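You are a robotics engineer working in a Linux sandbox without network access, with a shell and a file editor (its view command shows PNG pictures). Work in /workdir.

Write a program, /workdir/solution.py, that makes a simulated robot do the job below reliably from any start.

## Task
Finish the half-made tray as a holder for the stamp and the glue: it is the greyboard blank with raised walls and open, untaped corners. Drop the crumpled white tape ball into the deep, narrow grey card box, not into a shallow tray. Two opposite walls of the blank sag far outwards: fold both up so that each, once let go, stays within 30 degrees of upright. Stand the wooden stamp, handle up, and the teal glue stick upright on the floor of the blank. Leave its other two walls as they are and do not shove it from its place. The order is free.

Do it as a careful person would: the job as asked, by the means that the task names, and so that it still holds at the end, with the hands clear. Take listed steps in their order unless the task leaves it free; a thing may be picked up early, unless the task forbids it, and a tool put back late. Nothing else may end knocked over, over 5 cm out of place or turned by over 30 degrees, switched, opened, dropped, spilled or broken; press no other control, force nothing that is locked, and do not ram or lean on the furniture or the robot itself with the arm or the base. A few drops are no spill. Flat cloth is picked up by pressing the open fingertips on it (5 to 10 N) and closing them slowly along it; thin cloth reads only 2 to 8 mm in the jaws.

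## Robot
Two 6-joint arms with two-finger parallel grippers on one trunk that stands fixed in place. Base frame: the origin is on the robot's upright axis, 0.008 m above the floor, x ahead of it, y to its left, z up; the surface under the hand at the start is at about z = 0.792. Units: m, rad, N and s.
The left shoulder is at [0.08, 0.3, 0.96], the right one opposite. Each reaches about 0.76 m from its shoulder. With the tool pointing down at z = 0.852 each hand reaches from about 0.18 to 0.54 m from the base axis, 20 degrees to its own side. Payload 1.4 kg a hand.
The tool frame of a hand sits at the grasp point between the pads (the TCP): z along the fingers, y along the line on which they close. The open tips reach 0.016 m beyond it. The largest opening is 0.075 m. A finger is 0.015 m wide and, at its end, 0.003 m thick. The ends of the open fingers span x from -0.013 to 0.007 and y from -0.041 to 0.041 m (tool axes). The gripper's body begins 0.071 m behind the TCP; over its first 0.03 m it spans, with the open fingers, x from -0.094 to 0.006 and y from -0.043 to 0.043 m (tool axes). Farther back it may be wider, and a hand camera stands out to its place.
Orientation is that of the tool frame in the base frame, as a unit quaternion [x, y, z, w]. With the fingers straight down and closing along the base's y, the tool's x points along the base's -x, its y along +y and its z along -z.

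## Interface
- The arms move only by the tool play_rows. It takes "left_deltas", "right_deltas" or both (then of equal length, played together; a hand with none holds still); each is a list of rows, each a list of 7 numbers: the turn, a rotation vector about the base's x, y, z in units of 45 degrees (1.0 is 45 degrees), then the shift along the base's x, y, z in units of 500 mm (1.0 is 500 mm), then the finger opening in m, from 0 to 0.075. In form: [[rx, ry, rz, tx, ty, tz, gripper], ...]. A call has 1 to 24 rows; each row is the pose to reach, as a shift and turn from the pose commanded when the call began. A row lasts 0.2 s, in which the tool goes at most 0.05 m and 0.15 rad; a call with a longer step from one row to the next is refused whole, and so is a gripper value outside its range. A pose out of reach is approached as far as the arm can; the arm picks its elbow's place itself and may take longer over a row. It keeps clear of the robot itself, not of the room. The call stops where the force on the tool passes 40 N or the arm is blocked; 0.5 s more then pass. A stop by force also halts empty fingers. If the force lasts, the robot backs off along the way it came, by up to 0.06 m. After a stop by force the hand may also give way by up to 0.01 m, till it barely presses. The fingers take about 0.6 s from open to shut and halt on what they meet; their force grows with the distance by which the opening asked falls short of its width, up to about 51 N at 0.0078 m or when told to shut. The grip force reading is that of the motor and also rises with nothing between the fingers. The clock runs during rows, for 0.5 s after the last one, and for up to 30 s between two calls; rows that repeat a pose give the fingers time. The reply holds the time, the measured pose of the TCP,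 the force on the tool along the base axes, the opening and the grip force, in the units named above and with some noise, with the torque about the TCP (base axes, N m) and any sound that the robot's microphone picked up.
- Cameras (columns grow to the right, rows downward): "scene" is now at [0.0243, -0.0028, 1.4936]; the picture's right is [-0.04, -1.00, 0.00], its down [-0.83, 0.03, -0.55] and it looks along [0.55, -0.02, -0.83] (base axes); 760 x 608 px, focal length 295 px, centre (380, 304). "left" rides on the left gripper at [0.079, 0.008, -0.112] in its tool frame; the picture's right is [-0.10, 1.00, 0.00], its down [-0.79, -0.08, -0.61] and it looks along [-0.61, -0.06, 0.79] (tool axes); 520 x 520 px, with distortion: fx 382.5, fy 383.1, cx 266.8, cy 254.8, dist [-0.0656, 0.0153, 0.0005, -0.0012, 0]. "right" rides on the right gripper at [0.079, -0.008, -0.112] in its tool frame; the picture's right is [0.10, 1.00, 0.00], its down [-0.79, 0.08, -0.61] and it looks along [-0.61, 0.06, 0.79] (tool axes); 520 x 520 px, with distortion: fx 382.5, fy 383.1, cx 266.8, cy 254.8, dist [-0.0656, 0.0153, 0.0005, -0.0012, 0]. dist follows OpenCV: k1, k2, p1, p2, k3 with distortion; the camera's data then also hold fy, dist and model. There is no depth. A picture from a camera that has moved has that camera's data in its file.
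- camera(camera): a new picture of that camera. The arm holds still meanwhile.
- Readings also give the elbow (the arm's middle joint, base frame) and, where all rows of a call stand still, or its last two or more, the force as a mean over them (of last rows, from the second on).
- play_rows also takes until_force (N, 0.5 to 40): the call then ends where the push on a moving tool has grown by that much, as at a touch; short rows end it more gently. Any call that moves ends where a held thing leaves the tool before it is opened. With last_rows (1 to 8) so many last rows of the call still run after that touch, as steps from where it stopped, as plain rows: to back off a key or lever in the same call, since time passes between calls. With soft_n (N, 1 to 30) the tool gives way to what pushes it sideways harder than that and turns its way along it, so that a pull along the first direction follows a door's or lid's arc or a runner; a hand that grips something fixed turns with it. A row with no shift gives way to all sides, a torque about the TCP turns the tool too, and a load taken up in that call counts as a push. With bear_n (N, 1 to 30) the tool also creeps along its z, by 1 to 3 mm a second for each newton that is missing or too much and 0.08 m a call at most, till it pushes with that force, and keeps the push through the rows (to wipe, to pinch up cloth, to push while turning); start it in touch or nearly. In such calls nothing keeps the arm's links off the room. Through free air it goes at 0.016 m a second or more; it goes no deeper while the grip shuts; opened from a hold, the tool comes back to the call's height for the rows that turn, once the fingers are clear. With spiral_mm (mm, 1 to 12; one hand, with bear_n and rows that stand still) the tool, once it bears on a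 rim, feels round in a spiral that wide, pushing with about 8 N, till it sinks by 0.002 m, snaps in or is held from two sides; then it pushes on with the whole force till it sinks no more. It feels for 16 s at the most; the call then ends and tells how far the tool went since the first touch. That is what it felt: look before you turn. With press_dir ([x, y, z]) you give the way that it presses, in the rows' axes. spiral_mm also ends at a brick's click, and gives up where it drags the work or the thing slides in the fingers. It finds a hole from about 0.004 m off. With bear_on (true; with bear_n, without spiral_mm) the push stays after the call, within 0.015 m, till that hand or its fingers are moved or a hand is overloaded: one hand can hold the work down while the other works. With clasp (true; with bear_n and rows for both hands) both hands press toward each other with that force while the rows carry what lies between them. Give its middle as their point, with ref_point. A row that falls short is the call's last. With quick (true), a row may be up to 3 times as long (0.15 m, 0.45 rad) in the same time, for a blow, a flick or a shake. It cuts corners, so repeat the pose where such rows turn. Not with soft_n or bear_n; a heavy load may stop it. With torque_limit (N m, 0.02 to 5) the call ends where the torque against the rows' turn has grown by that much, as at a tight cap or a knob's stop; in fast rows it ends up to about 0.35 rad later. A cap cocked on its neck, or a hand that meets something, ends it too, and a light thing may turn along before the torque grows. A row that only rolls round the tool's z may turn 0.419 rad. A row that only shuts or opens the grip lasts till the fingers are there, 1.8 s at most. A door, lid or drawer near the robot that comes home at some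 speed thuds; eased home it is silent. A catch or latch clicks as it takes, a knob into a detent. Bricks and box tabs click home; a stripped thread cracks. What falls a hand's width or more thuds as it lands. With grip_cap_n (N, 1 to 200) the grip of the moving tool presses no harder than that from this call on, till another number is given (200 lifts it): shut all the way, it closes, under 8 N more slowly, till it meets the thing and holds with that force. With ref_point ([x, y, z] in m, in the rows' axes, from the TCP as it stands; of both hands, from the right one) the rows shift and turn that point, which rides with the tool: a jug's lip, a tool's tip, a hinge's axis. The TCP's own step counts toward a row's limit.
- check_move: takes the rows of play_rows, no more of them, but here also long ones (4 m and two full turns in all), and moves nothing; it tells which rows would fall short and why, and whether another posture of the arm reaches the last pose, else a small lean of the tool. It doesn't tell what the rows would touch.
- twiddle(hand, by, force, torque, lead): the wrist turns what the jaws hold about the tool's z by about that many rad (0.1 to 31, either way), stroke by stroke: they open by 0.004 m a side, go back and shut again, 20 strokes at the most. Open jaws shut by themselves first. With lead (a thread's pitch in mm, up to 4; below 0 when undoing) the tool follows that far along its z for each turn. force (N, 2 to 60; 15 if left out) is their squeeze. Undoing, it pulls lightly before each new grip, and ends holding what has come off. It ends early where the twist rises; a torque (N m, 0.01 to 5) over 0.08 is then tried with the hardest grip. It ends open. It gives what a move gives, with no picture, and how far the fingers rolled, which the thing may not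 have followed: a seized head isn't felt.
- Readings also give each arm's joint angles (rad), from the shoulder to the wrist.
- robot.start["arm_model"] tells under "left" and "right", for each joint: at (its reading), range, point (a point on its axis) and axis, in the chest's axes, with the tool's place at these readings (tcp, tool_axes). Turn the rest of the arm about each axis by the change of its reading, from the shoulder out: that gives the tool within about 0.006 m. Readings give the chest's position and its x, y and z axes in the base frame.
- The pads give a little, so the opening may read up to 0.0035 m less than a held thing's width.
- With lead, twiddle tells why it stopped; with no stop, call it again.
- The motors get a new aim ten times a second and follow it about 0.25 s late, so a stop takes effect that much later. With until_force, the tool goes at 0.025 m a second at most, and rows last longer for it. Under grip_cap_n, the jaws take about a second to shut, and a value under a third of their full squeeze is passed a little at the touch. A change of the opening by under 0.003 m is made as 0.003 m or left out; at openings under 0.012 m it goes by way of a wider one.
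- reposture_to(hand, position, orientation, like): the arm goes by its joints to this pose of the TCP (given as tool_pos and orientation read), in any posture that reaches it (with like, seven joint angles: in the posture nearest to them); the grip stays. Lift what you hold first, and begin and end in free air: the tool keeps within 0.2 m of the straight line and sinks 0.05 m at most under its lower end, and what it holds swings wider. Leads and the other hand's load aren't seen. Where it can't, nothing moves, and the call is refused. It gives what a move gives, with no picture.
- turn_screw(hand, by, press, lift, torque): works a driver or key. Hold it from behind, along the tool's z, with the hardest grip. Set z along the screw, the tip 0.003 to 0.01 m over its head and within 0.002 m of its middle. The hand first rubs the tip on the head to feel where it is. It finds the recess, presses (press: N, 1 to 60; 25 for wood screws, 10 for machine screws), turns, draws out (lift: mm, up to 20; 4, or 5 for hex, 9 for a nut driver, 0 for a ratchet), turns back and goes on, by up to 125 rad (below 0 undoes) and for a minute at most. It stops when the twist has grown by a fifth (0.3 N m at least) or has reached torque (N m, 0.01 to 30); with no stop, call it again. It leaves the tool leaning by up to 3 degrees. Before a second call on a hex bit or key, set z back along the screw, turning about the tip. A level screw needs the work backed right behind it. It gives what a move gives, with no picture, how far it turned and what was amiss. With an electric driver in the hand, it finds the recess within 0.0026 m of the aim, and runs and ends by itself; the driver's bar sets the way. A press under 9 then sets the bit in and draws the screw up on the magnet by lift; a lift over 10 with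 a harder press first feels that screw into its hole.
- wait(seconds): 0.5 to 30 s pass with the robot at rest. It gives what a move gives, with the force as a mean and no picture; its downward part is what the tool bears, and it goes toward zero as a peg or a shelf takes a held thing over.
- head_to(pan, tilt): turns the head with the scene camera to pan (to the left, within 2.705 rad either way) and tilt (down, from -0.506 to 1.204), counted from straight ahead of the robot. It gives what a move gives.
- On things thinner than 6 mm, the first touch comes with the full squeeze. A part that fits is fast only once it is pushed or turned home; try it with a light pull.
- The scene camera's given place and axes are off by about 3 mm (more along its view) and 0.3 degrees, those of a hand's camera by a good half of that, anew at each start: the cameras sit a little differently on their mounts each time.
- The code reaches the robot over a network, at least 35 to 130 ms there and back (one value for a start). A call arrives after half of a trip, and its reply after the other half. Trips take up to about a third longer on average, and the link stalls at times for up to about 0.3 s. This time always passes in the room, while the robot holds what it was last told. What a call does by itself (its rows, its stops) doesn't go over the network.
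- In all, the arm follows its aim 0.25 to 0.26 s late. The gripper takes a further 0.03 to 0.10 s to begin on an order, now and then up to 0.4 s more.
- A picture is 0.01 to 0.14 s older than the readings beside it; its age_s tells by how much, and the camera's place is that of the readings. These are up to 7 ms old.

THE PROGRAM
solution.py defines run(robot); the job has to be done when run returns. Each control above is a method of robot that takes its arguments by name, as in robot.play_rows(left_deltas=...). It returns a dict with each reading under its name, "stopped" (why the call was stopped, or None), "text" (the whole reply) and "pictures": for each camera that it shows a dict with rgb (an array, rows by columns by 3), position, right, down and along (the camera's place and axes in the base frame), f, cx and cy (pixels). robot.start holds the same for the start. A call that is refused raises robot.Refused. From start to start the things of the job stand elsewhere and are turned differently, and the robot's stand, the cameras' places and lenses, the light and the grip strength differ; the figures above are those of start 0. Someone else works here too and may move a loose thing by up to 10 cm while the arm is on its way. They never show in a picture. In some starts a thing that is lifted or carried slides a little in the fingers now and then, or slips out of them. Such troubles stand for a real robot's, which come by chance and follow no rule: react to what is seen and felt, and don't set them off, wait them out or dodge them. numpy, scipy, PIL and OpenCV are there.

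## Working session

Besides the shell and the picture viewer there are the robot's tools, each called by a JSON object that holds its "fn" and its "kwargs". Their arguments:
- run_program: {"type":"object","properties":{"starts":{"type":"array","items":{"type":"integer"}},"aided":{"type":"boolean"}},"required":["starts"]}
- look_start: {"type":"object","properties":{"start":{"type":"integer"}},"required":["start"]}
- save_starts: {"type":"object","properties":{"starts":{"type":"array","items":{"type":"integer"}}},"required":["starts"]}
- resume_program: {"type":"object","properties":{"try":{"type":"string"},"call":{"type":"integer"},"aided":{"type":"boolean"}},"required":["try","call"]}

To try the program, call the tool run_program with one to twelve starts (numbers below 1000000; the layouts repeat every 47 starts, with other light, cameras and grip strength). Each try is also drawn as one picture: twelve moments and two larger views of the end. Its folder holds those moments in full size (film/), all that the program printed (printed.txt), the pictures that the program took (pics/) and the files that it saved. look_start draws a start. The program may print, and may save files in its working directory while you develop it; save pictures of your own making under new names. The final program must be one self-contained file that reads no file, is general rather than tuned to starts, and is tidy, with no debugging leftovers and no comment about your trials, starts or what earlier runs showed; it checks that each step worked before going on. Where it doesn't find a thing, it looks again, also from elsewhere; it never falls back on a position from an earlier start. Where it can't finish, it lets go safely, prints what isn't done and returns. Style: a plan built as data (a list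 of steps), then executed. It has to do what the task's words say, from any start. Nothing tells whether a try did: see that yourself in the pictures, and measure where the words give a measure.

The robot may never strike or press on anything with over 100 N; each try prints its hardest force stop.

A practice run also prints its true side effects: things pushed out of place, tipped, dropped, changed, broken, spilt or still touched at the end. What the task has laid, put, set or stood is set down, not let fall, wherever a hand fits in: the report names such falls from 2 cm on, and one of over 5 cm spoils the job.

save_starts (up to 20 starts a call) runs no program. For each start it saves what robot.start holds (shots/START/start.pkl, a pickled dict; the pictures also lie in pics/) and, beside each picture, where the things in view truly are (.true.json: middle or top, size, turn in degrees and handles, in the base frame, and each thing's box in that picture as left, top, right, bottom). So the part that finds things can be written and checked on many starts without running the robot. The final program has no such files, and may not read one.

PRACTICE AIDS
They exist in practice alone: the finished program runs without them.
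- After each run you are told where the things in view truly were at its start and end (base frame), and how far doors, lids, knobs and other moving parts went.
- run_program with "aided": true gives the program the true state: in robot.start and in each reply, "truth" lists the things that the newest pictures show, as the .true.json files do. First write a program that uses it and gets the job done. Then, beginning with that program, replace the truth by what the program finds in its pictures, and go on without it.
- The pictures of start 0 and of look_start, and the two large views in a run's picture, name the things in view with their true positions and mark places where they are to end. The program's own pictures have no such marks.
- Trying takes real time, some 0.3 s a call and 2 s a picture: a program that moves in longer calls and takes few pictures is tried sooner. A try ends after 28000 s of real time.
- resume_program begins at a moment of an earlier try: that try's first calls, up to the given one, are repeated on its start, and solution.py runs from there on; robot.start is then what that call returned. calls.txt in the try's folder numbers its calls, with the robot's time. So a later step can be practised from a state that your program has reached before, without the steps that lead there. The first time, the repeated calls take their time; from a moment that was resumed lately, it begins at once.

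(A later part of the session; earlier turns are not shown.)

```bash
cd /workdir && cat task.py && cat mock.py && cat mk.sh
```

```text
from eyes import *


# ------------------------------------------------------------------ working

FOLD_SQUEEZE = 14       # too light to flick the blank away
UPRIGHT = 64 * DEG      # a wall at this angle is safely within 30 degrees of upright


class NoWay(Trouble):
    """Neither hand can do this as the things now stand."""


@contextlib.contextmanager
def reported():
    try:
        yield
    except Trouble as trouble:
        print(f"Trouble: {trouble}.")


class Worker:
    """The skills that the plan's steps call on, and the checks that tell whether a step is done."""

    def __init__(self, robot):
        self.robot, self.bench = robot, Bench()
        self.eyes = Eyes(robot, self.bench)
        self.arms = [Arm(robot, "left"), Arm(robot, "right")]
        self.busy = None
        self.homes = {}         # where the blank stood when work on each wall began

    def begin(self):
        for arm in self.arms:
            with reported():
                arm.follow([arm.joints + [0, -0.2, 0, 0, 0, 0]], STEADY)
                self.park(arm)
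        self.eyes.survey()

    def park(self, arm):
        yaw = bearing(self.eyes.work - arm.linkage.origin) + np.sign(arm.linkage.origin[1]) * 85 * DEG
        arm.follow(self.bench.route(arm, [yaw, -0.25, 1.75, 1.25, 0, 0]), FAST)

    def take_turn(self, arm):
        """Let only this arm, or none, be over the work."""
        if self.busy and self.busy is not arm:
            self.park(self.busy)
        self.busy = arm

    def travel(self, arm, goal, opening=None):
        self.take_turn(arm)
        openings = opening and [min(arm.jaws, opening), opening, opening]
        arm.follow(self.bench.route(arm, arm.reach(goal)), STEADY if arm.held else FAST, openings)

    def inspect(self, arm, thing, like=None):
        """Bring the hand to where it sees the thing well, and look; follow the thing if it has been moved."""
        if self.bench.blank.seen and not arm.measured:
            self.travel(arm, self.bench.viewpoint(arm, self.bench.blank), WIDE)
            self.eyes.measure(arm)
        for _ in range(2):
            expected = thing.p
            self.travel(arm, self.bench.viewpoint(arm, thing, like), None if arm.held else WIDE)
            self.eyes.look(arm, thing)
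            if norm(thing.p - expected) < 0.025:
                break

    def nearest(self, thing):
        return min(self.arms, key=lambda arm: norm(thing.p - arm.linkage.origin))

    def require(self, *things):
        """Search with a hand's camera, spot by spot, for each thing that the head camera did not see."""
        for thing in things:
            last = thing.p
            for way in [(0, 0), (0, 0.16), (0, -0.16), (0.15, 0), (0.15, 0.16), (0.15, -0.16), (0, 0.32)]:
                if not thing.seen:
                    thing.p = np.r_[(self.eyes.work if last is None else last)[:2] + way, self.bench.table]
                    with contextlib.suppress(Trouble):
                        self.inspect(self.nearest(thing), thing)
            if not thing.seen:
                thing.p = last
                raise Trouble(f"the {thing.name} is nowhere to be seen")

    def choose(self, arms, way, what):
        ways = [way(arm) for arm in arms]
        best = np.argmin([found[0] for found in ways])
        if ways[best][1] is None:
            raise NoWay(f"there is no way to {what}")
        return arms[best], *ways[best][1:]

    def pick(self, thing, targets):
        def way(arm):
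            return self.bench.way_to_move(arm, thing, targets(thing))

        try:
            arm, grasp, _ = self.choose(self.arms, way, f"move the {thing.name}")
        except NoWay:
            self.inspect(self.nearest(thing), thing)
            arm, grasp, _ = self.choose(self.arms, way, f"move the {thing.name}")
        self.inspect(arm, thing, thing.pose @ grasp)
        _, grasp, _ = self.choose([arm], way, f"move the {thing.name}")
        self.travel(arm, thing.pose @ grasp @ BACK, thing.gape)
        self.eyes.look(arm, thing, close=True)
        arm.move(thing.pose @ grasp, exact=True)
        arm.take(thing)
        arm.move(pose(Z * LIFT) @ arm.pose)
        return arm

    def target_for(self, arm, targets):
        def way(arm):
            return self.bench.way_to_put(arm, arm.held, arm.grasp[None], np.zeros(1), *targets)

        return self.choose([arm], way, f"put the {arm.held.name} down")[2]

    def set_down(self, arm, target, *holders):
        """Bring the held thing to the target, which follows its holder, if it has one, and let go."""
        thing, believed = arm.held, [holder.pose for holder in holders]
        self.travel(arm, pose(Z * LIFT) @ target @ arm.grasp)
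        self.eyes.look(arm, *holders, close=True)
        for holder, before in zip(holders, believed):
            target = holder.pose @ inv(before) @ target
        arm.move(pose(Z * 12 * MM) @ target @ arm.grasp)
        for _ in range(3):
            arm.move(pose(-Z * 2 * MM) @ target @ arm.grasp, SLOW)
            self.eyes.look(arm)
            if thing.p[2] - place(target)[2] < 4 * MM and thing.R[:, 2] @ target[:3, 2] > np.cos(6 * DEG):
                break
        arm.let_go()
        thing.pose = target
        if thing is self.bench.ball:
            thing.pose = pose(np.r_[thing.middle[:2], self.bench.table])
        arm.withdraw()

    def clear(self, arm):
        """Put back what the hand still holds, and take the hand away from the things."""
        if arm.held:
            self.set_down(arm, arm.held.came_from)
        elif place(arm.pose)[2] < self.bench.table + 0.1:
            arm.grip(max(arm.opening, FOLD_GAPE))
            arm.withdraw()
        self.take_turn(None)

    def attempt(self, skill, subject):
        """Try the skill; then clear the hand away and see what has come of it."""
        with reported():
            skill(self, subject)
        for _ in range(3):
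            if self.busy:
                with reported():
                    self.clear(self.busy)
        if self.busy:
            raise Trouble(f"the {self.busy.side} hand cannot get clear")
        self.eyes.survey()

    def give_up(self):
        """Lower what a hand still holds until it touches, let it go, and draw back."""
        for arm in self.arms:
            if arm.held:
                with reported():
                    arm.lower(min(hull[:, 2].min() for hull in arm.held.hulls()) - self.bench.table)
                    arm.let_go()
                    arm.withdraw()

    def make_way(self, way, subject):
        """Set the subject of a step, or a thing that is in its way, on a bare spot such that there is a way."""
        def cost_with(thing, elsewhere):
            with thing.imagined(elsewhere):
                return min(way(arm)[0] for arm in self.arms)

        bench = self.bench
        for thing in sorted(bench.known(bench.blank, bench.box), key=lambda thing: norm(thing.p - subject.p)):
            if thing is subject or cost_with(thing, pose(-Z) @ thing.pose) < BLOCKED:
                poses, costs = bench.targets_aside(thing, self.eyes.head.bare)
                targets = poses, costs, functools.cache(lambda n: 1.2 * max(cost_with(thing, poses[n]) - 15, 0))
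                with contextlib.suppress(NoWay):
                    arm = self.pick(thing, lambda _: targets)
                    break
        else:
            raise Trouble(f"nothing can be moved to make way at the {subject.name}")
        self.set_down(arm, self.target_for(arm, targets))

    def carry(self, thing, holder, targets):
        try:
            arm = self.pick(thing, targets)
        except NoWay:
            self.make_way(lambda arm: self.bench.way_to_move(arm, thing, targets(thing)), thing)
            return
        self.inspect(arm, holder, self.target_for(arm, targets(thing)) @ arm.grasp)
        self.set_down(arm, self.target_for(arm, targets(thing)), holder)
        self.travel(arm, self.bench.viewpoint(arm, holder, arm.pose), WIDE)
        self.eyes.look(arm, holder, *[thing] * thing.crisp)

    def bin_ball(self, name):
        ball, box = getattr(self.bench, name), self.bench.box
        self.require(self.bench.blank, box, ball)
        if not self.binned(name):
            self.carry(ball, box, self.bench.targets_in_box)

    def binned(self, name):
        ball, box = getattr(self.bench, name), self.bench.box
        return ball.seen and box.seen and norm(ball.p - box.p) < 0.04

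    def stand(self, name):
        thing, blank = getattr(self.bench, name), self.bench.blank
        self.require(blank, thing)
        if not self.standing(name):
            self.carry(thing, blank, self.bench.targets_in_blank)

    def standing(self, name):
        thing, blank = getattr(self.bench, name), self.bench.blank
        return (thing.seen and blank.seen and thing.lean < 10 * DEG
                and np.abs(blank.own(thing.p)).max() < blank.half - 8 * MM)

    def fold(self, k):
        """Take the wall between the fingers: as they shut, it rises and lifts the hand a little."""
        bench, blank, out = self.bench, self.bench.blank, circle(k * np.pi / 2)

        def way(arm):
            return bench.way_to_fold(arm, k)

        def at(hand, outwards, upwards):
            return blank.pose @ pose((out * outwards + Z * upwards) * MM) @ hand

        self.require(blank)
        self.inspect(min(self.arms, key=lambda arm: way(arm)[0] + norm(blank.p - arm.linkage.origin)),
                     blank, blank.pose @ slants([0], [30 * DEG])[0])
        if self.folded(k):
            return
        try:
            arm, pinch, banked = self.choose([self.busy], way, "fold the wall")
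        except NoWay:
            if min(way(arm)[0] for arm in self.arms) >= BLOCKED:
                self.make_way(way, blank)
            return
        self.travel(arm, at(banked, 8, 48), FOLD_GAPE)
        self.eyes.look(arm, blank, close=True)
        strayed = blank.p - self.homes.setdefault(k, blank.p)
        arm.move(at(banked, 16, 24))
        arm.move(at(banked, 16, 0), SLOW, exact=True)
        arm.grip(0.026)
        arm.move(at(pinch, 8, 0), SLOW, exact=True)
        arm.grip(0, FOLD_SQUEEZE)
        if arm.opening > 4 * MM:
            arm.move(at(pinch, 6, 10), CREEP)
        arm.grip(0, FULL_GRIP)
        back_home = place(at(pinch, 2, 0)) - place(arm.pose) - strayed * (norm(strayed) < 0.04)
        arm.move(pose(back_home * [1, 1, 0]) @ arm.pose, SLOW, exact=True)
        arm.grip(0.024)
        arm.move(pose(Z * 38 * MM) @ arm.pose)
        self.inspect(arm, blank, arm.pose)

    def folded(self, k):
        return self.bench.blank.seen and self.bench.blank.walls[k] > UPRIGHT


# Each step: what is to be so, the check for it, the skill that makes it so, and what both are about.
PLAN = [
    ("the tape ball is in the deep box", Worker.binned, Worker.bin_ball, "ball"),
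    ("the blank's right wall stays up", Worker.folded, Worker.fold, 3),
    ("the blank's left wall stays up", Worker.folded, Worker.fold, 1),
    ("the stamp stands in the blank", Worker.standing, Worker.stand, "stamp"),
    ("the glue stick stands in the blank", Worker.standing, Worker.stand, "glue"),
]
ROUNDS, ATTEMPTS = 2, 4     # a second round mends what a later step has undone


def run(robot):
    worker = Worker(robot)
    with reported():
        worker.begin()
        for _, done, skill, subject in PLAN * ROUNDS:
            for _ in range(ATTEMPTS):
                if not done(worker, subject):
                    worker.attempt(skill, subject)
    worker.give_up()
    for aim, done, _, subject in PLAN:
        print("Done:" if done(worker, subject) else "NOT done:", aim)
import task
from task import *
from t_hand import truths
import pickle,json,sys,time,os
import motion;motion.LAG[:]*=.4
class Mock:
    class Refused(Exception):pass
    def __init__(s,n):
        s.start=pickle.load(open(f'shots/{n}/start.pkl','rb'));s.r={k:v for k,v in s.start.items() if k!='pictures'};s.r.update(stopped=None,text='');s.calls=s.rows=0
        s.T=truths({'truth':sum((json.load(open(f'shots/{n}/pics/000_{c}.true.json'))['things'] for c in('scene','left','right')),[])});s.low={}
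        View.blank=s.T['blank']
        for t in s.T.values():t.p=t.p+X*float(os.environ.get('DX',0))
        s.T.setdefault('stamp',Stamp().at(s.T['blank'].base(np.array([.05,-.15,0]))))
    def play_rows(s,**kw):
        side='left' if 'left_deltas' in kw else 'right';rows=np.array(kw[side+'_deltas']);assert len(rows)<=24
        p=np.array(s.r[side+'_tool_pos']);R=Rotation.from_quat(s.r[side+'_orientation']).as_matrix()
        P=np.array([pose(p,R)]+[pose(p+r[3:6]*.5,turn(r[:3]*np.pi/4)@R) for r in rows]);d,a=apart(P[1:],P[:-1]);assert d.max()<.05 and a.max()<.15,(d,a)
        w=s.worker;arm=w.arms[side=='right'];g=rows[-1,6];near=None
        for t in w.bench.known():
            if hasattr(t,'hold') and norm(t.base(Z*t.hold)-place(P[-1]))<.02:near=t
        if arm.held or near:g=max(g,(arm.held or near).width)
        pts=carried(P[1:],np.vstack([fingers(g).reshape(-1,3),BODY_SKIN]+([carried(inv(arm.grasp),arm.held.skin())] if arm.held else [])))
        if sys._getframe(3).f_code.co_name in('travel','park'):
          for t in w.bench.known(arm.held):s.low[t.name]=min(s.low.get(t.name,99),round(t.gap(pts)/MM))
          for t in w.bench.known(arm.held):
            gg=t.gaps(pts).reshape(len(P)-1,-1).min(1)
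            if gg.min()<.008:print('   tight',t.name,side,[sys._getframe(i).f_code.co_name+':'+str(sys._getframe(i).f_lineno) for i in (3,4,5)],'open',s.r[side+'_opening'].__round__(3),g.__round__(3),(gg/MM).round().astype(int))
          s.low['table']=min(s.low.get('table',99),round((pts[:,2].min()-w.bench.table)/MM))
        s.r.update({side+'_tool_pos':place(P[-1]),side+'_orientation':Rotation.from_matrix(P[-1][:3,:3]).as_quat(),side+'_opening':g});s.calls+=1;s.rows+=len(rows)
        return s.r
def survey(self,*a,**k):
    if self.bench.blank.p is None:
        for t in self.bench.things:t.adopt(self.robot.T[t.name])
        self.bench.table=self.bench.blank.p[2]
    for t in self.bench.things:t.seen=True
def look(self,arm,*t,**k):
    f=sys._getframe(1)
    if f.f_code.co_name=='fold':self.bench.blank.walls=np.where(np.arange(4)==f.f_locals['k'],75*DEG,self.bench.blank.walls)
_a=Worker.make_way
def aside(s,way,sub):
    P=[t.p for t in s.bench.things];t0=time.time();_a(s,way,sub)
    for t,p in zip(s.bench.things,P):
        if norm(t.p-p)>.001:print('  aside',t.name,s.busy.side,(p[:2]/MM).round(),(t.p[:2]/MM).round(),t.R[:,2].round(1),round(time.time()-t0),'s')
Worker.make_way=aside
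View.bare=lambda s,spot:-.085<s.blank.own(spot)[0]<.05
task.print=lambda *a:a[0]=='Done:' or print(' ',*a)
Eyes.survey=survey;Eyes.look=look;Eyes.measure=lambda s,arm:setattr(arm,'measured',True)
_i=Worker.__init__
def init(s,r):_i(s,r);r.worker=s
Worker.__init__=init
if __name__=='__main__':
  for n in map(int,sys.argv[1:]):
    t0=time.time();m=Mock(n);run(m);print(n,'calls',m.calls,'rows',m.rows,m.low,round(time.time()-t0),flush=True)
#!/bin/bash
# usage: mk.sh files...
cd /workdir
for f in "$@"; do sed '/^if __name__/,$d' $f | grep -v -E '^from (base|kin|vis|vision|motion|plan|eyes|task) import' ; done > solution.py
python3 -m py_compile solution.py && wc -l solution.py
```

```bash
cd /workdir && cat motion.py eyes.py dbg.py
```

```text
from vision import *


# ------------------------------------------------------------------ the arms

FAST, STEADY, SLOW, CREEP = 0.04, 0.02, 0.008, 0.003    # metres a row
LAG = np.array([4, 12, 10, 7, 6, 6]) * 0.001            # by which friction holds each joint back, in rad
WIDE = 0.075
FULL_GRIP = 200
BACK = pose(-Z * 60 * MM)                               # from where the hand comes to a thing

# Cross-sections of the hand in mm, in the tool's axes: x from and to, y from and to, z.
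FINGER = [(-6, 2, 0, 3, 16), (-17, 6, 0, 6, -6), (-76, 6, 0, 28, -62)]
PLATE = [(-94, 7, -45, 45, -62), (-94, 7, -45, 45, -101)]
MOTOR = [(-74, -14, -30, 30, -101), (-74, -14, -30, 30, -200)]
STALK = [(-14, 76, -10, 10, -112), (-14, 76, -10, 10, -128)]
CAMERA = [(76, 96, -18, 18, -110), (76, 96, -18, 18, -132)]


class Trouble(Exception):
    """Something is not as it should be, so the step is begun anew."""


def skin(sections):
    """Points all over each of the solids between these cross-sections."""
    grid = np.array(list(itertools.product(np.linspace(0, 1, 5), repeat=3)))
    u, v, w = grid[(grid % 1 == 0).any(1)].T
    solids = []
    for first, second in zip(sections, sections[1:]):
        x0, x1, y0, y1, z = np.outer(first, 1 - w) + np.outer(second, w)
        solids.append(np.c_[x0 + u * (x1 - x0), y0 + v * (y1 - y0), z] * MM)
    return np.array(solids)


FINGER_SKIN = skin(FINGER)
BODY_SKIN = np.hstack([skin(PLATE), skin(MOTOR), skin(STALK), skin(CAMERA)])[0]


def fingers(opening):
    finger = FINGER_SKIN + Y * opening / 2
    return np.vstack([finger, finger * [1, -1, 1]])


def between(rows, at):
    """The rows interpolated at fractional row numbers."""
    return np.column_stack([np.interp(at, np.arange(len(rows)), column) for column in np.transpose(rows)])


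class Linkage:
    """One arm's joints: yaw, shoulder, elbow (0 when straight), wrist pitch, wrist yaw and roll."""

    def __init__(self, model, chest):
        foot, shoulder, _, elbow, wrist, knuckle, flange = np.array(model["point"]) + chest
        tool = np.array(model["tool_axes"])
        knuckle = flange + tool[2] * ((knuckle - flange) @ tool[2])
        self.origin = np.r_[foot[:2], shoulder[2]]
        links = np.diff([self.origin, shoulder, elbow, wrist, knuckle], axis=0)
        self.lengths = norm(links)
        self.tcp = tool @ (model["tcp"] + chest - knuckle)
        straight = model["at"][3] - np.arccos(unit(links[1]) @ unit(links[2]))
        limits = np.delete(model["range"], 2, 0)
        self.low, self.high = limits.T - [0, 0, straight, -straight, limits[4].mean(), 0]
        self.low[2] = 0.22

    def forward(self, joints):
        links = [X * self.lengths[0], *np.outer(self.lengths[1:], Z), np.zeros(3), self.tcp]
        tool = pose(self.origin)
        for axis, angle, link in zip((Z, Y, Y, Y, X, Z), np.moveaxis(joints, -1, 0), links):
            tool = tool @ about(axis, angle) @ pose(link)
        return tool

    def inverse(self, tool):
        out, upper, fore, last = self.lengths
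        x, y, z = np.moveaxis(place(tool) - tool[..., :3, :3] @ self.tcp - self.origin, -1, 0)
        yaw = np.arctan2(y, x)
        axes = about(Z, -yaw) @ tool
        pitch = np.arctan2(axes[..., 0, 2], axes[..., 2, 2]) % (2 * np.pi)
        ahead, up = np.hypot(x, y) - out - last * np.sin(pitch), z - last * np.cos(pitch)
        elbow = np.arccos(np.clip((ahead ** 2 + up ** 2 - upper ** 2 - fore ** 2) / (2 * upper * fore), -1, 1))
        shoulder = np.arctan2(ahead, up) - np.arctan2(fore * np.sin(elbow), upper + fore * np.cos(elbow))
        return np.stack([yaw, shoulder, elbow, pitch - shoulder - elbow,
                         -np.arcsin(np.clip(axes[..., 1, 2], -1, 1)),
                         np.arctan2(axes[..., 1, 0], axes[..., 1, 1])], -1)

    def within(self, joints, margin=0.015):
        return ((joints > self.low + margin) & (joints < self.high - margin)).all(-1)


class Arm:
    """Moves one hand. Poses are true ones: the readings, corrected by what its camera has shown."""

    def __init__(self, robot, side):
        self.robot, self.side = robot, side
        self.linkage = Linkage(robot.start["arm_model"][side], np.array(robot.start["chest position"]))
        self.offset, self.twist, self.measured = np.zeros(3), np.eye(4), False
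        self.held = self.grasp = None                   # grasp: the hand's pose in the held thing's axes
        self.read(robot.start)
        self.aim, self.jaws = self.joints, WIDE         # as last commanded

    def read(self, reply):
        axes = Rotation.from_quat(reply[self.side + "_orientation"]).as_matrix()
        self.reading = pose(reply[self.side + "_tool_pos"], axes)
        self.joints = self.linkage.inverse(self.reading)
        self.opening = reply[self.side + "_opening"]
        self.carry_along()

    def carry_along(self):
        if self.held:
            self.held.pose = self.pose @ inv(self.grasp)

    @property
    def pose(self):
        return pose(self.offset) @ self.reading @ self.twist

    def correct(self, true_pose):
        self.offset = place(true_pose) - place(self.reading)
        self.twist = pose(R=(inv(self.reading) @ true_pose)[:3, :3])
        self.carry_along()

    def skin(self, opening=None):
        """Points all over the hand and what it holds, in the tool's axes."""
        held = [carried(inv(self.grasp), self.held.skin())] if self.held else []
        return np.vstack([*fingers(opening or self.opening), BODY_SKIN, *held])

    def pose_at(self, joints):
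        return pose(self.offset) @ self.linkage.forward(joints) @ self.twist

    def joints_for(self, poses):
        return self.linkage.inverse(pose(-self.offset) @ poses @ self.twist.T)

    def strain(self, poses):
        """How awkward each pose is for the arm; infinite if it is out of easy reach."""
        joints = self.joints_for(poses)
        cost = (4 * np.maximum(0.9 - joints[..., 2], 0) ** 2 + 4 * np.maximum(joints[..., 3] - 1.5, 0) ** 2
                + 0.6 * joints[..., 4] ** 2 + 0.3 * joints[..., 5] ** 2 + 2 * (1 + poses[..., 2, 2]))
        reserve = np.array([0.1, 0.1, 0.22, 0.08, 0.3, 0.1]) * (0.5 if self.held else 1)
        return np.where(self.linkage.within(joints, reserve), cost, np.inf)

    def play(self, aims, **options):
        """Play rows of joint angles and an opening; gives why the arm stopped short, if it did."""
        for first in range(0, len(aims), 24):
            part = aims[first:first + 24]
            start, poses = self.linkage.forward(self.aim), self.linkage.forward(part[:, :6])
            rows = np.c_[turn_vector((poses @ inv(start))[:, :3, :3]) / (45 * DEG),
                         (place(poses) - place(start)) / 0.5, np.clip(part[:, 6], 0, WIDE)]
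            try:
                reply = self.robot.play_rows(**{self.side + "_deltas": rows.tolist()}, **options)
            except self.robot.Refused as refusal:
                return str(refusal)
            self.read(reply)
            self.aim, self.jaws = part[-1, :6], part[-1, 6]
            if reply["stopped"] or "out of reach" in reply["text"]:
                self.aim = self.joints
                return reply["stopped"] or "out of reach"
        return None

    def follow(self, postures, pace, openings=None):
        """Go through these postures, each joint's aim leading it by as much as it lags."""
        keys = np.vstack([np.r_[self.joints, self.jaws],
                          np.c_[postures, np.broadcast_to(self.jaws if openings is None else openings,
                                                          len(postures))]])
        lead = np.r_[LAG, 0] * np.clip(np.diff(keys, axis=0) / 0.002, -1, 1)
        keys = np.vstack([np.r_[self.aim, self.jaws], *np.stack([keys[:-1] + lead, keys[1:] + lead], 1)])
        fine = np.linspace(0, len(keys) - 1, 16 * len(keys) - 15)
        poses = self.linkage.forward(between(keys, fine)[:, :6])
        shift, angle = apart(poses[1:], poses[:-1])
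        time = np.r_[0, np.cumsum(np.maximum(shift, angle / 3.2) / pace + 1e-6)]
        rows = np.linspace(0, time[-1], int(time[-1]) + 2)[1:]
        stopped = self.play(between(keys, np.interp(rows, time, fine)))
        if stopped and self.held:
            self.grip(0)
        self.check_hold()
        if stopped:
            raise Trouble(f"the {self.side} arm stopped: {stopped}")

    def reach(self, poses):
        joints = self.joints_for(poses)
        if not self.linkage.within(joints).all():
            raise Trouble(f"a pose is out of the {self.side} arm's reach")
        return joints

    def move(self, goal, pace=STEADY, exact=False):
        """Go there in a straight line; if exact, make up for what the readings show to be missing."""
        self.follow(self.reach(line(self.pose, goal)[1:]), pace)
        for _ in range(2 if exact else 0):
            if apart(self.pose, goal)[0] > 1.6 * MM:
                self.follow([self.reach(goal)], STEADY)

    def withdraw(self):
        """Draw back along the fingers, as nearly as the joints allow."""
        postures = self.joints_for(line(self.pose, self.pose @ BACK)[1:])
        self.follow(np.clip(postures, self.linkage.low + 0.03, self.linkage.high - 0.03), STEADY)

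    def lower(self, way):
        """Go down by that much, or until something is touched."""
        postures = self.joints_for(line(self.pose, pose(-Z * way) @ self.pose, SLOW))
        self.play(np.c_[postures, np.full(len(postures), self.jaws)], until_force=8)

    def grip(self, opening, force=None):
        options = {"grip_cap_n": force} if force else {}
        self.play(np.array([np.r_[self.aim, opening]] * 2), **options)

    def check_hold(self):
        if self.held and self.opening < 7 * MM:
            thing, self.held = self.held, None
            thing.pose, thing.seen = pose(np.r_[thing.middle[:2], place(thing.came_from)[2]]), False
            raise Trouble(f"the {thing.name} is not in the fingers")

    def take(self, thing):
        self.grip(0, thing.squeeze)
        thing.came_from, grasp = thing.pose, inv(thing.pose) @ self.pose
        self.held, self.grasp = thing, grasp @ pose(Y * carried(inv(grasp), Z * thing.hold)[0])
        self.check_hold()

    def let_go(self):
        thing, self.held = self.held, None
        self.grip(thing.release)
from plan import *


# ------------------------------------------------------------------ looking

GLIMPSE = 0.36          # the least likeness that counts from as far off as the head camera
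STAYS = 0.1             # by how much likeness a thing's last place is preferred to any other


class Eyes:
    """Keeps what is known of the bench up to date with the cameras."""

    def __init__(self, robot, bench):
        self.robot, self.bench = robot, bench
        self.head = View(robot.start["pictures"]["scene"])
        self.work = self.head.p + self.head.R[:, 2] * (TABLE - self.head.p[2]) / self.head.R[2, 2]
        self.first = None           # the head's first view with the arms out of the way
        self.first_places = {}      # the hulls in which it first saw each thing
        self.head_error = None      # against the hands' cameras, once one of them has looked

    def picture(self, camera):
        return View(self.robot.camera(camera=camera)["pictures"][camera], self.bench.known())

    def seek(self, view, thing, around, radius, **doubt):
        """The best fit of the thing anywhere on the table near that point, however it rests."""
        step = 0.14 * norm(around - view.p)
        steps = np.arange(-8, 9) * step
        spots = np.array([(around[0] + x, around[1] + y, self.bench.table) for x in steps for y in steps
                          if np.hypot(x, y) < radius])
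        spots = spots[np.abs(norm(spots[:, :2]) - 0.62) < 0.29]
        guesses = [guess for spot in spots for guess in thing.resting(spot)] or [thing]
        return view.find(guesses, 0.6 * step, doubts(thing, slide=0.1, **doubt), 12, view.p)[:2]

    def survey(self):
        """Look for all things with the head camera: where they should be, else all around.

        Once seen, a thing can only be at its first place or where the picture has changed since.
        """
        bench, self.head = self.bench, self.picture("scene")
        self.first = self.first or self.head
        error = 0 if self.head_error is None else self.head_error
        self.head.p = self.head.p - error
        for thing in bench.things:
            self.head.others, thing.seen = bench.known(), False
            view, found, spot = self.head, [], thing.p
            if thing.name in self.first_places:
                view = view.changes(self.first, [hull - error for hull in self.first_places[thing.name]])
            elif thing is bench.ball and spot is None:
                spot = bench.blank.p
            if spot is not None:
                likeness, seen, _ = view.find([thing.at(spot)], 0.025, doubts(thing, spin=0.05))
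                found.append((likeness + STAYS, seen))
            if spot is None or likeness < thing.sure + STAYS:
                found.append(self.seek(view, thing, self.work if spot is None else spot, 0.5))
            likeness, seen = max(found, key=rank)
            if likeness > GLIMPSE:
                thing.adopt(seen)
                self.first_places.setdefault(thing.name, [hull + error for hull in thing.hulls()])

    def hand_view(self, arm):
        view = self.picture(arm.side)
        view.pose = arm.pose @ inv(arm.reading) @ view.pose
        view.mask([carried(arm.pose, solid) for solid in (*fingers(arm.opening), *skin(PLATE))], 6)
        return view

    def measure(self, arm):
        """Learn from the sight of the blank how the hand truly lies, and at first how high the table is."""
        bench, view = self.bench, self.hand_view(arm)
        doubt = doubts(bench.blank, 3 * DEG, 4 * MM, spin=1.2 * DEG, slide=0.01, walls=0.2,
                       rise=0.012 if self.head_error is None else 0)
        ahead = unit((bench.blank.p - view.p) * [1, 1, 0])
        guesses = [bench.blank.at(bench.blank.p + ahead * way) for way in (0, -0.01, 0.01, -0.02, 0.02)]
        likeness, seen, true_view = view.find(guesses, 0.05, doubt, 5, view.p)
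        if likeness < seen.sure:
            raise Trouble(f"the {arm.side} hand does not see the blank")
        arm.correct(true_view.pose @ inv(view.pose) @ arm.pose)
        arm.measured = True
        if self.head_error is None:
            for thing in bench.known():
                sight = thing.middle - self.head.p
                thing.p = thing.p + sight * (seen.p[2] - bench.table) / sight[2]
            bench.table, self.head_error = seen.p[2], bench.blank.p - seen.p
            for thing in bench.known():
                thing.p = thing.p - self.head_error
        bench.blank.adopt(seen)

    def look(self, arm, *targets, close=False):
        """Measure how a held thing sits in the fingers, and the things in the hand's view, the targets last."""
        view = first_view = self.hand_view(arm)
        if arm.held and arm.held.crisp:
            doubt = doubts(arm.held, spin=0.1, slide=0.008, lean=0.2, rise=0.01)
            likeness, seen, _ = view.find([arm.held], 0.025, doubt)
            if likeness > seen.sure:
                arm.grasp = inv(seen.pose) @ arm.pose
                arm.carry_along()
        if arm.held:
            view.mask(arm.held.hulls(), 8)
        beside = [thing for thing in self.bench.known(arm.held, *targets) if thing.crisp and view.shows(thing)]
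        for thing in (*beside, *targets):
            wide = thing in targets and not close
            doubt = doubts(thing, 0.7 * DEG * thing.crisp, 3 * MM * thing.crisp, walls=0.2 * wide)
            likeness, seen, true_view = view.find([thing], 0.025 if wide else 0.01, doubt, 1, place(arm.pose))
            if wide and thing.variants() and not arm.held:
                rival = view.find(thing.variants(), 0.025, doubt, 3, place(arm.pose))
                if rival[0] > likeness + STAYS / 3:
                    likeness, seen, true_view = rival
            if wide and likeness < thing.sure + STAYS:
                rival = self.seek(view, thing, thing.p, 0.13, camera_turn=DEG, lean=0.2 * bool(thing.falls))
                if rival[0] > max(likeness + STAYS, Thing.sure):
                    likeness, seen, true_view = *rival, view
            if likeness > thing.sure and (thing.crisp or wide):
                thing.adopt(seen)
                view = true_view
            elif wide or thing in targets and view.shows(thing, 0.4) and likeness < 0.6 * thing.sure:
                raise Trouble(f"the {thing.name} is not where it was")
        arm.correct(view.pose @ inv(first_view.pose) @ arm.pose)
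import pickle, time, functools, traceback
np.set_printoptions(precision=1, suppress=True, linewidth=220)
_NAMES = {'blank': 'greyboard blank', 'box': 'deep card box', 'stamp': 'lot stamp', 'glue': 'glue stick', 'ball': 'crumpled tape ball'}
_S = {'n': 0, 'truth': {}, 'walls': [], 'finds': [], 'pic': None}
def say(*a): print(f"[{_S['n']}]", *a, file=open('out.txt', 'a'))
def _tr(name):
    t = _S['truth'].get(_NAMES[name])
    return t and f"true {np.array(t['centre'])/MM} y{t['yaw']:.0f} t{t['tilt']}"
class _Robot:
    def __init__(s, r): s.r = r; s.start = r.start; s.Refused = r.Refused; s.note(r.start)
    def note(s, rep):
        if 'truth' in rep:
            for t in rep['truth']:
                o = _S['truth'].get(t['name'])
                if t['name'] in _NAMES.values() and o and t['name'] != _NAMES.get(_S.get('holding')) and norm(np.array(o['centre']) - t['centre']) > 0.006:
                    say('MOVED', t['name'], (np.array(t['centre']) - o['centre']) / MM, 'yaw', t['yaw'] - o['yaw'], 'tilt', t['tilt'])
                _S['truth'][t['name']] = t
            _S['walls'] = [t['now'] for t in rep['truth'] if t['name'] == 'blank wall']
    def __getattr__(s, k):
        def f(**kw):
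            rep = getattr(s.r, k)(**kw); _S['n'] += 1; s.note(rep)
            if k == 'camera': _S['k'] = _S.get('k', -1) + 1; _S['pic'] = (_S['k'], _S['n'], kw['camera'])
            if k == 'play_rows':
                sd = 'left' if 'left_deltas' in kw else 'right'
                say('    rows', sd, len(kw[sd + '_deltas']), 't', rep['t'], np.array(rep[sd + '_tool_pos']) / MM, 'open', rep[sd + '_opening'], rep[sd + '_finger_force'], 'F', rep[sd + '_ft_force'], rep['stopped'] or '', [rep[q] for q in rep if 'sound' in q or 'hear' in q] or '', _tr(_S.get('watch', 'blank')) or '', _S['walls'] if _S.get('watch') == 'blank' else '')
            return rep
        return f
_find = View.find
def _dfind(self, guesses, reach, doubt, tries=1, pivot=np.zeros(3)):
    t0 = time.process_time(); r = _find(self, guesses, reach, doubt, tries, pivot); th = r[1]
    t = _S['truth'].get(_NAMES.get(th.name)); g = guesses[0]
    say(f'  find {th.name} x{len(guesses)} {r[0]:.2f} at', th.middle / MM, 'moved', (th.middle - g.middle) / MM, f'lean {th.lean/DEG:.0f}', th.walls / DEG if len(th.walls) else '',
        f"err {((th.p if th.name == 'blank' else th.middle) - t['centre']) / MM} tilt {t['tilt']}" if t else '', f'{time.process_time()-t0:.1f}s')
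    px = r[2].trace(th)[1]
    _S['finds'].append((_S['pic'], th.name, r[0], px, r[2].pick(r[2].free, px)))
    return r
View.find = _dfind
def _wrap(cls, name, watch=None):
    f = getattr(cls, name)
    def g(self, *a, **k):
        say(name, *[getattr(x, 'side', getattr(x, 'name', x if isinstance(x, (int, str)) else '')) for x in a])
        if watch: _S['watch'] = watch(a)
        if cls is Eyes: _S.setdefault('states', []).append(dict(call=_S['n'] + 1, pic=_S.get('k', -1) + 1, what=name, kw=k, table=self.bench.table, head_error=self.head_error, things={t.name: (t.p, t.R, t.walls) for t in self.bench.things},
            targets=[t.name for t in a[1:]], arm=a and dict(side=a[0].side, offset=a[0].offset, twist=a[0].twist, reading=a[0].reading, opening=a[0].opening, grasp=a[0].grasp, held=a[0].held and a[0].held.name), truth={n: _S['truth'].get(m) for n, m in _NAMES.items()}))
        try: r = f(self, *a, **k)
        except Trouble as e:
            if not hasattr(e, 'told'): e.told = 1; say('TROUBLE', e)
            raise
        if cls is Eyes and a and isinstance(a[0], Arm): say('  arm', a[0].offset / MM, turn_vector(a[0].twist[:3, :3]) / DEG, f'table {self.bench.table/MM:.1f}')
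        if name == 'choose': say('  chose', r[0].side, *([place(r[1]) / MM, 'tilt', round(np.arccos(-r[1][2, 2]) / DEG), 'bank', round(apart(r[1], r[2])[1] / DEG)] if 'fold' in a[2] else []))
        return r
    setattr(cls, name, g)
for _n in ('survey', 'measure', 'look'): _wrap(Eyes, _n)
for _n in ('make_way', 'choose', 'clear', 'set_down'): _wrap(Worker, _n)
_carry = Arm.play
def _dplay(self, *a, **k):
    _S['holding'] = self.held and self.held.name; return _carry(self, *a, **k)
Arm.play = _dplay
_wrap(Worker, 'pick', lambda a: a[0].name); _wrap(Worker, 'fold', lambda a: 'blank')
PLAN = [(a, b, getattr(Worker, c.__name__), d) for a, b, c, d in PLAN]
_run = run
def run(robot):
    t0 = time.process_time()
    try: _run(_Robot(robot))
    except BaseException: say(traceback.format_exc()); raise
    finally:
        say('cpu', time.process_time() - t0); pickle.dump(_S['finds'], open('finds.pkl', 'wb')); pickle.dump(_S.get('states'), open('states.pkl', 'wb'))
```

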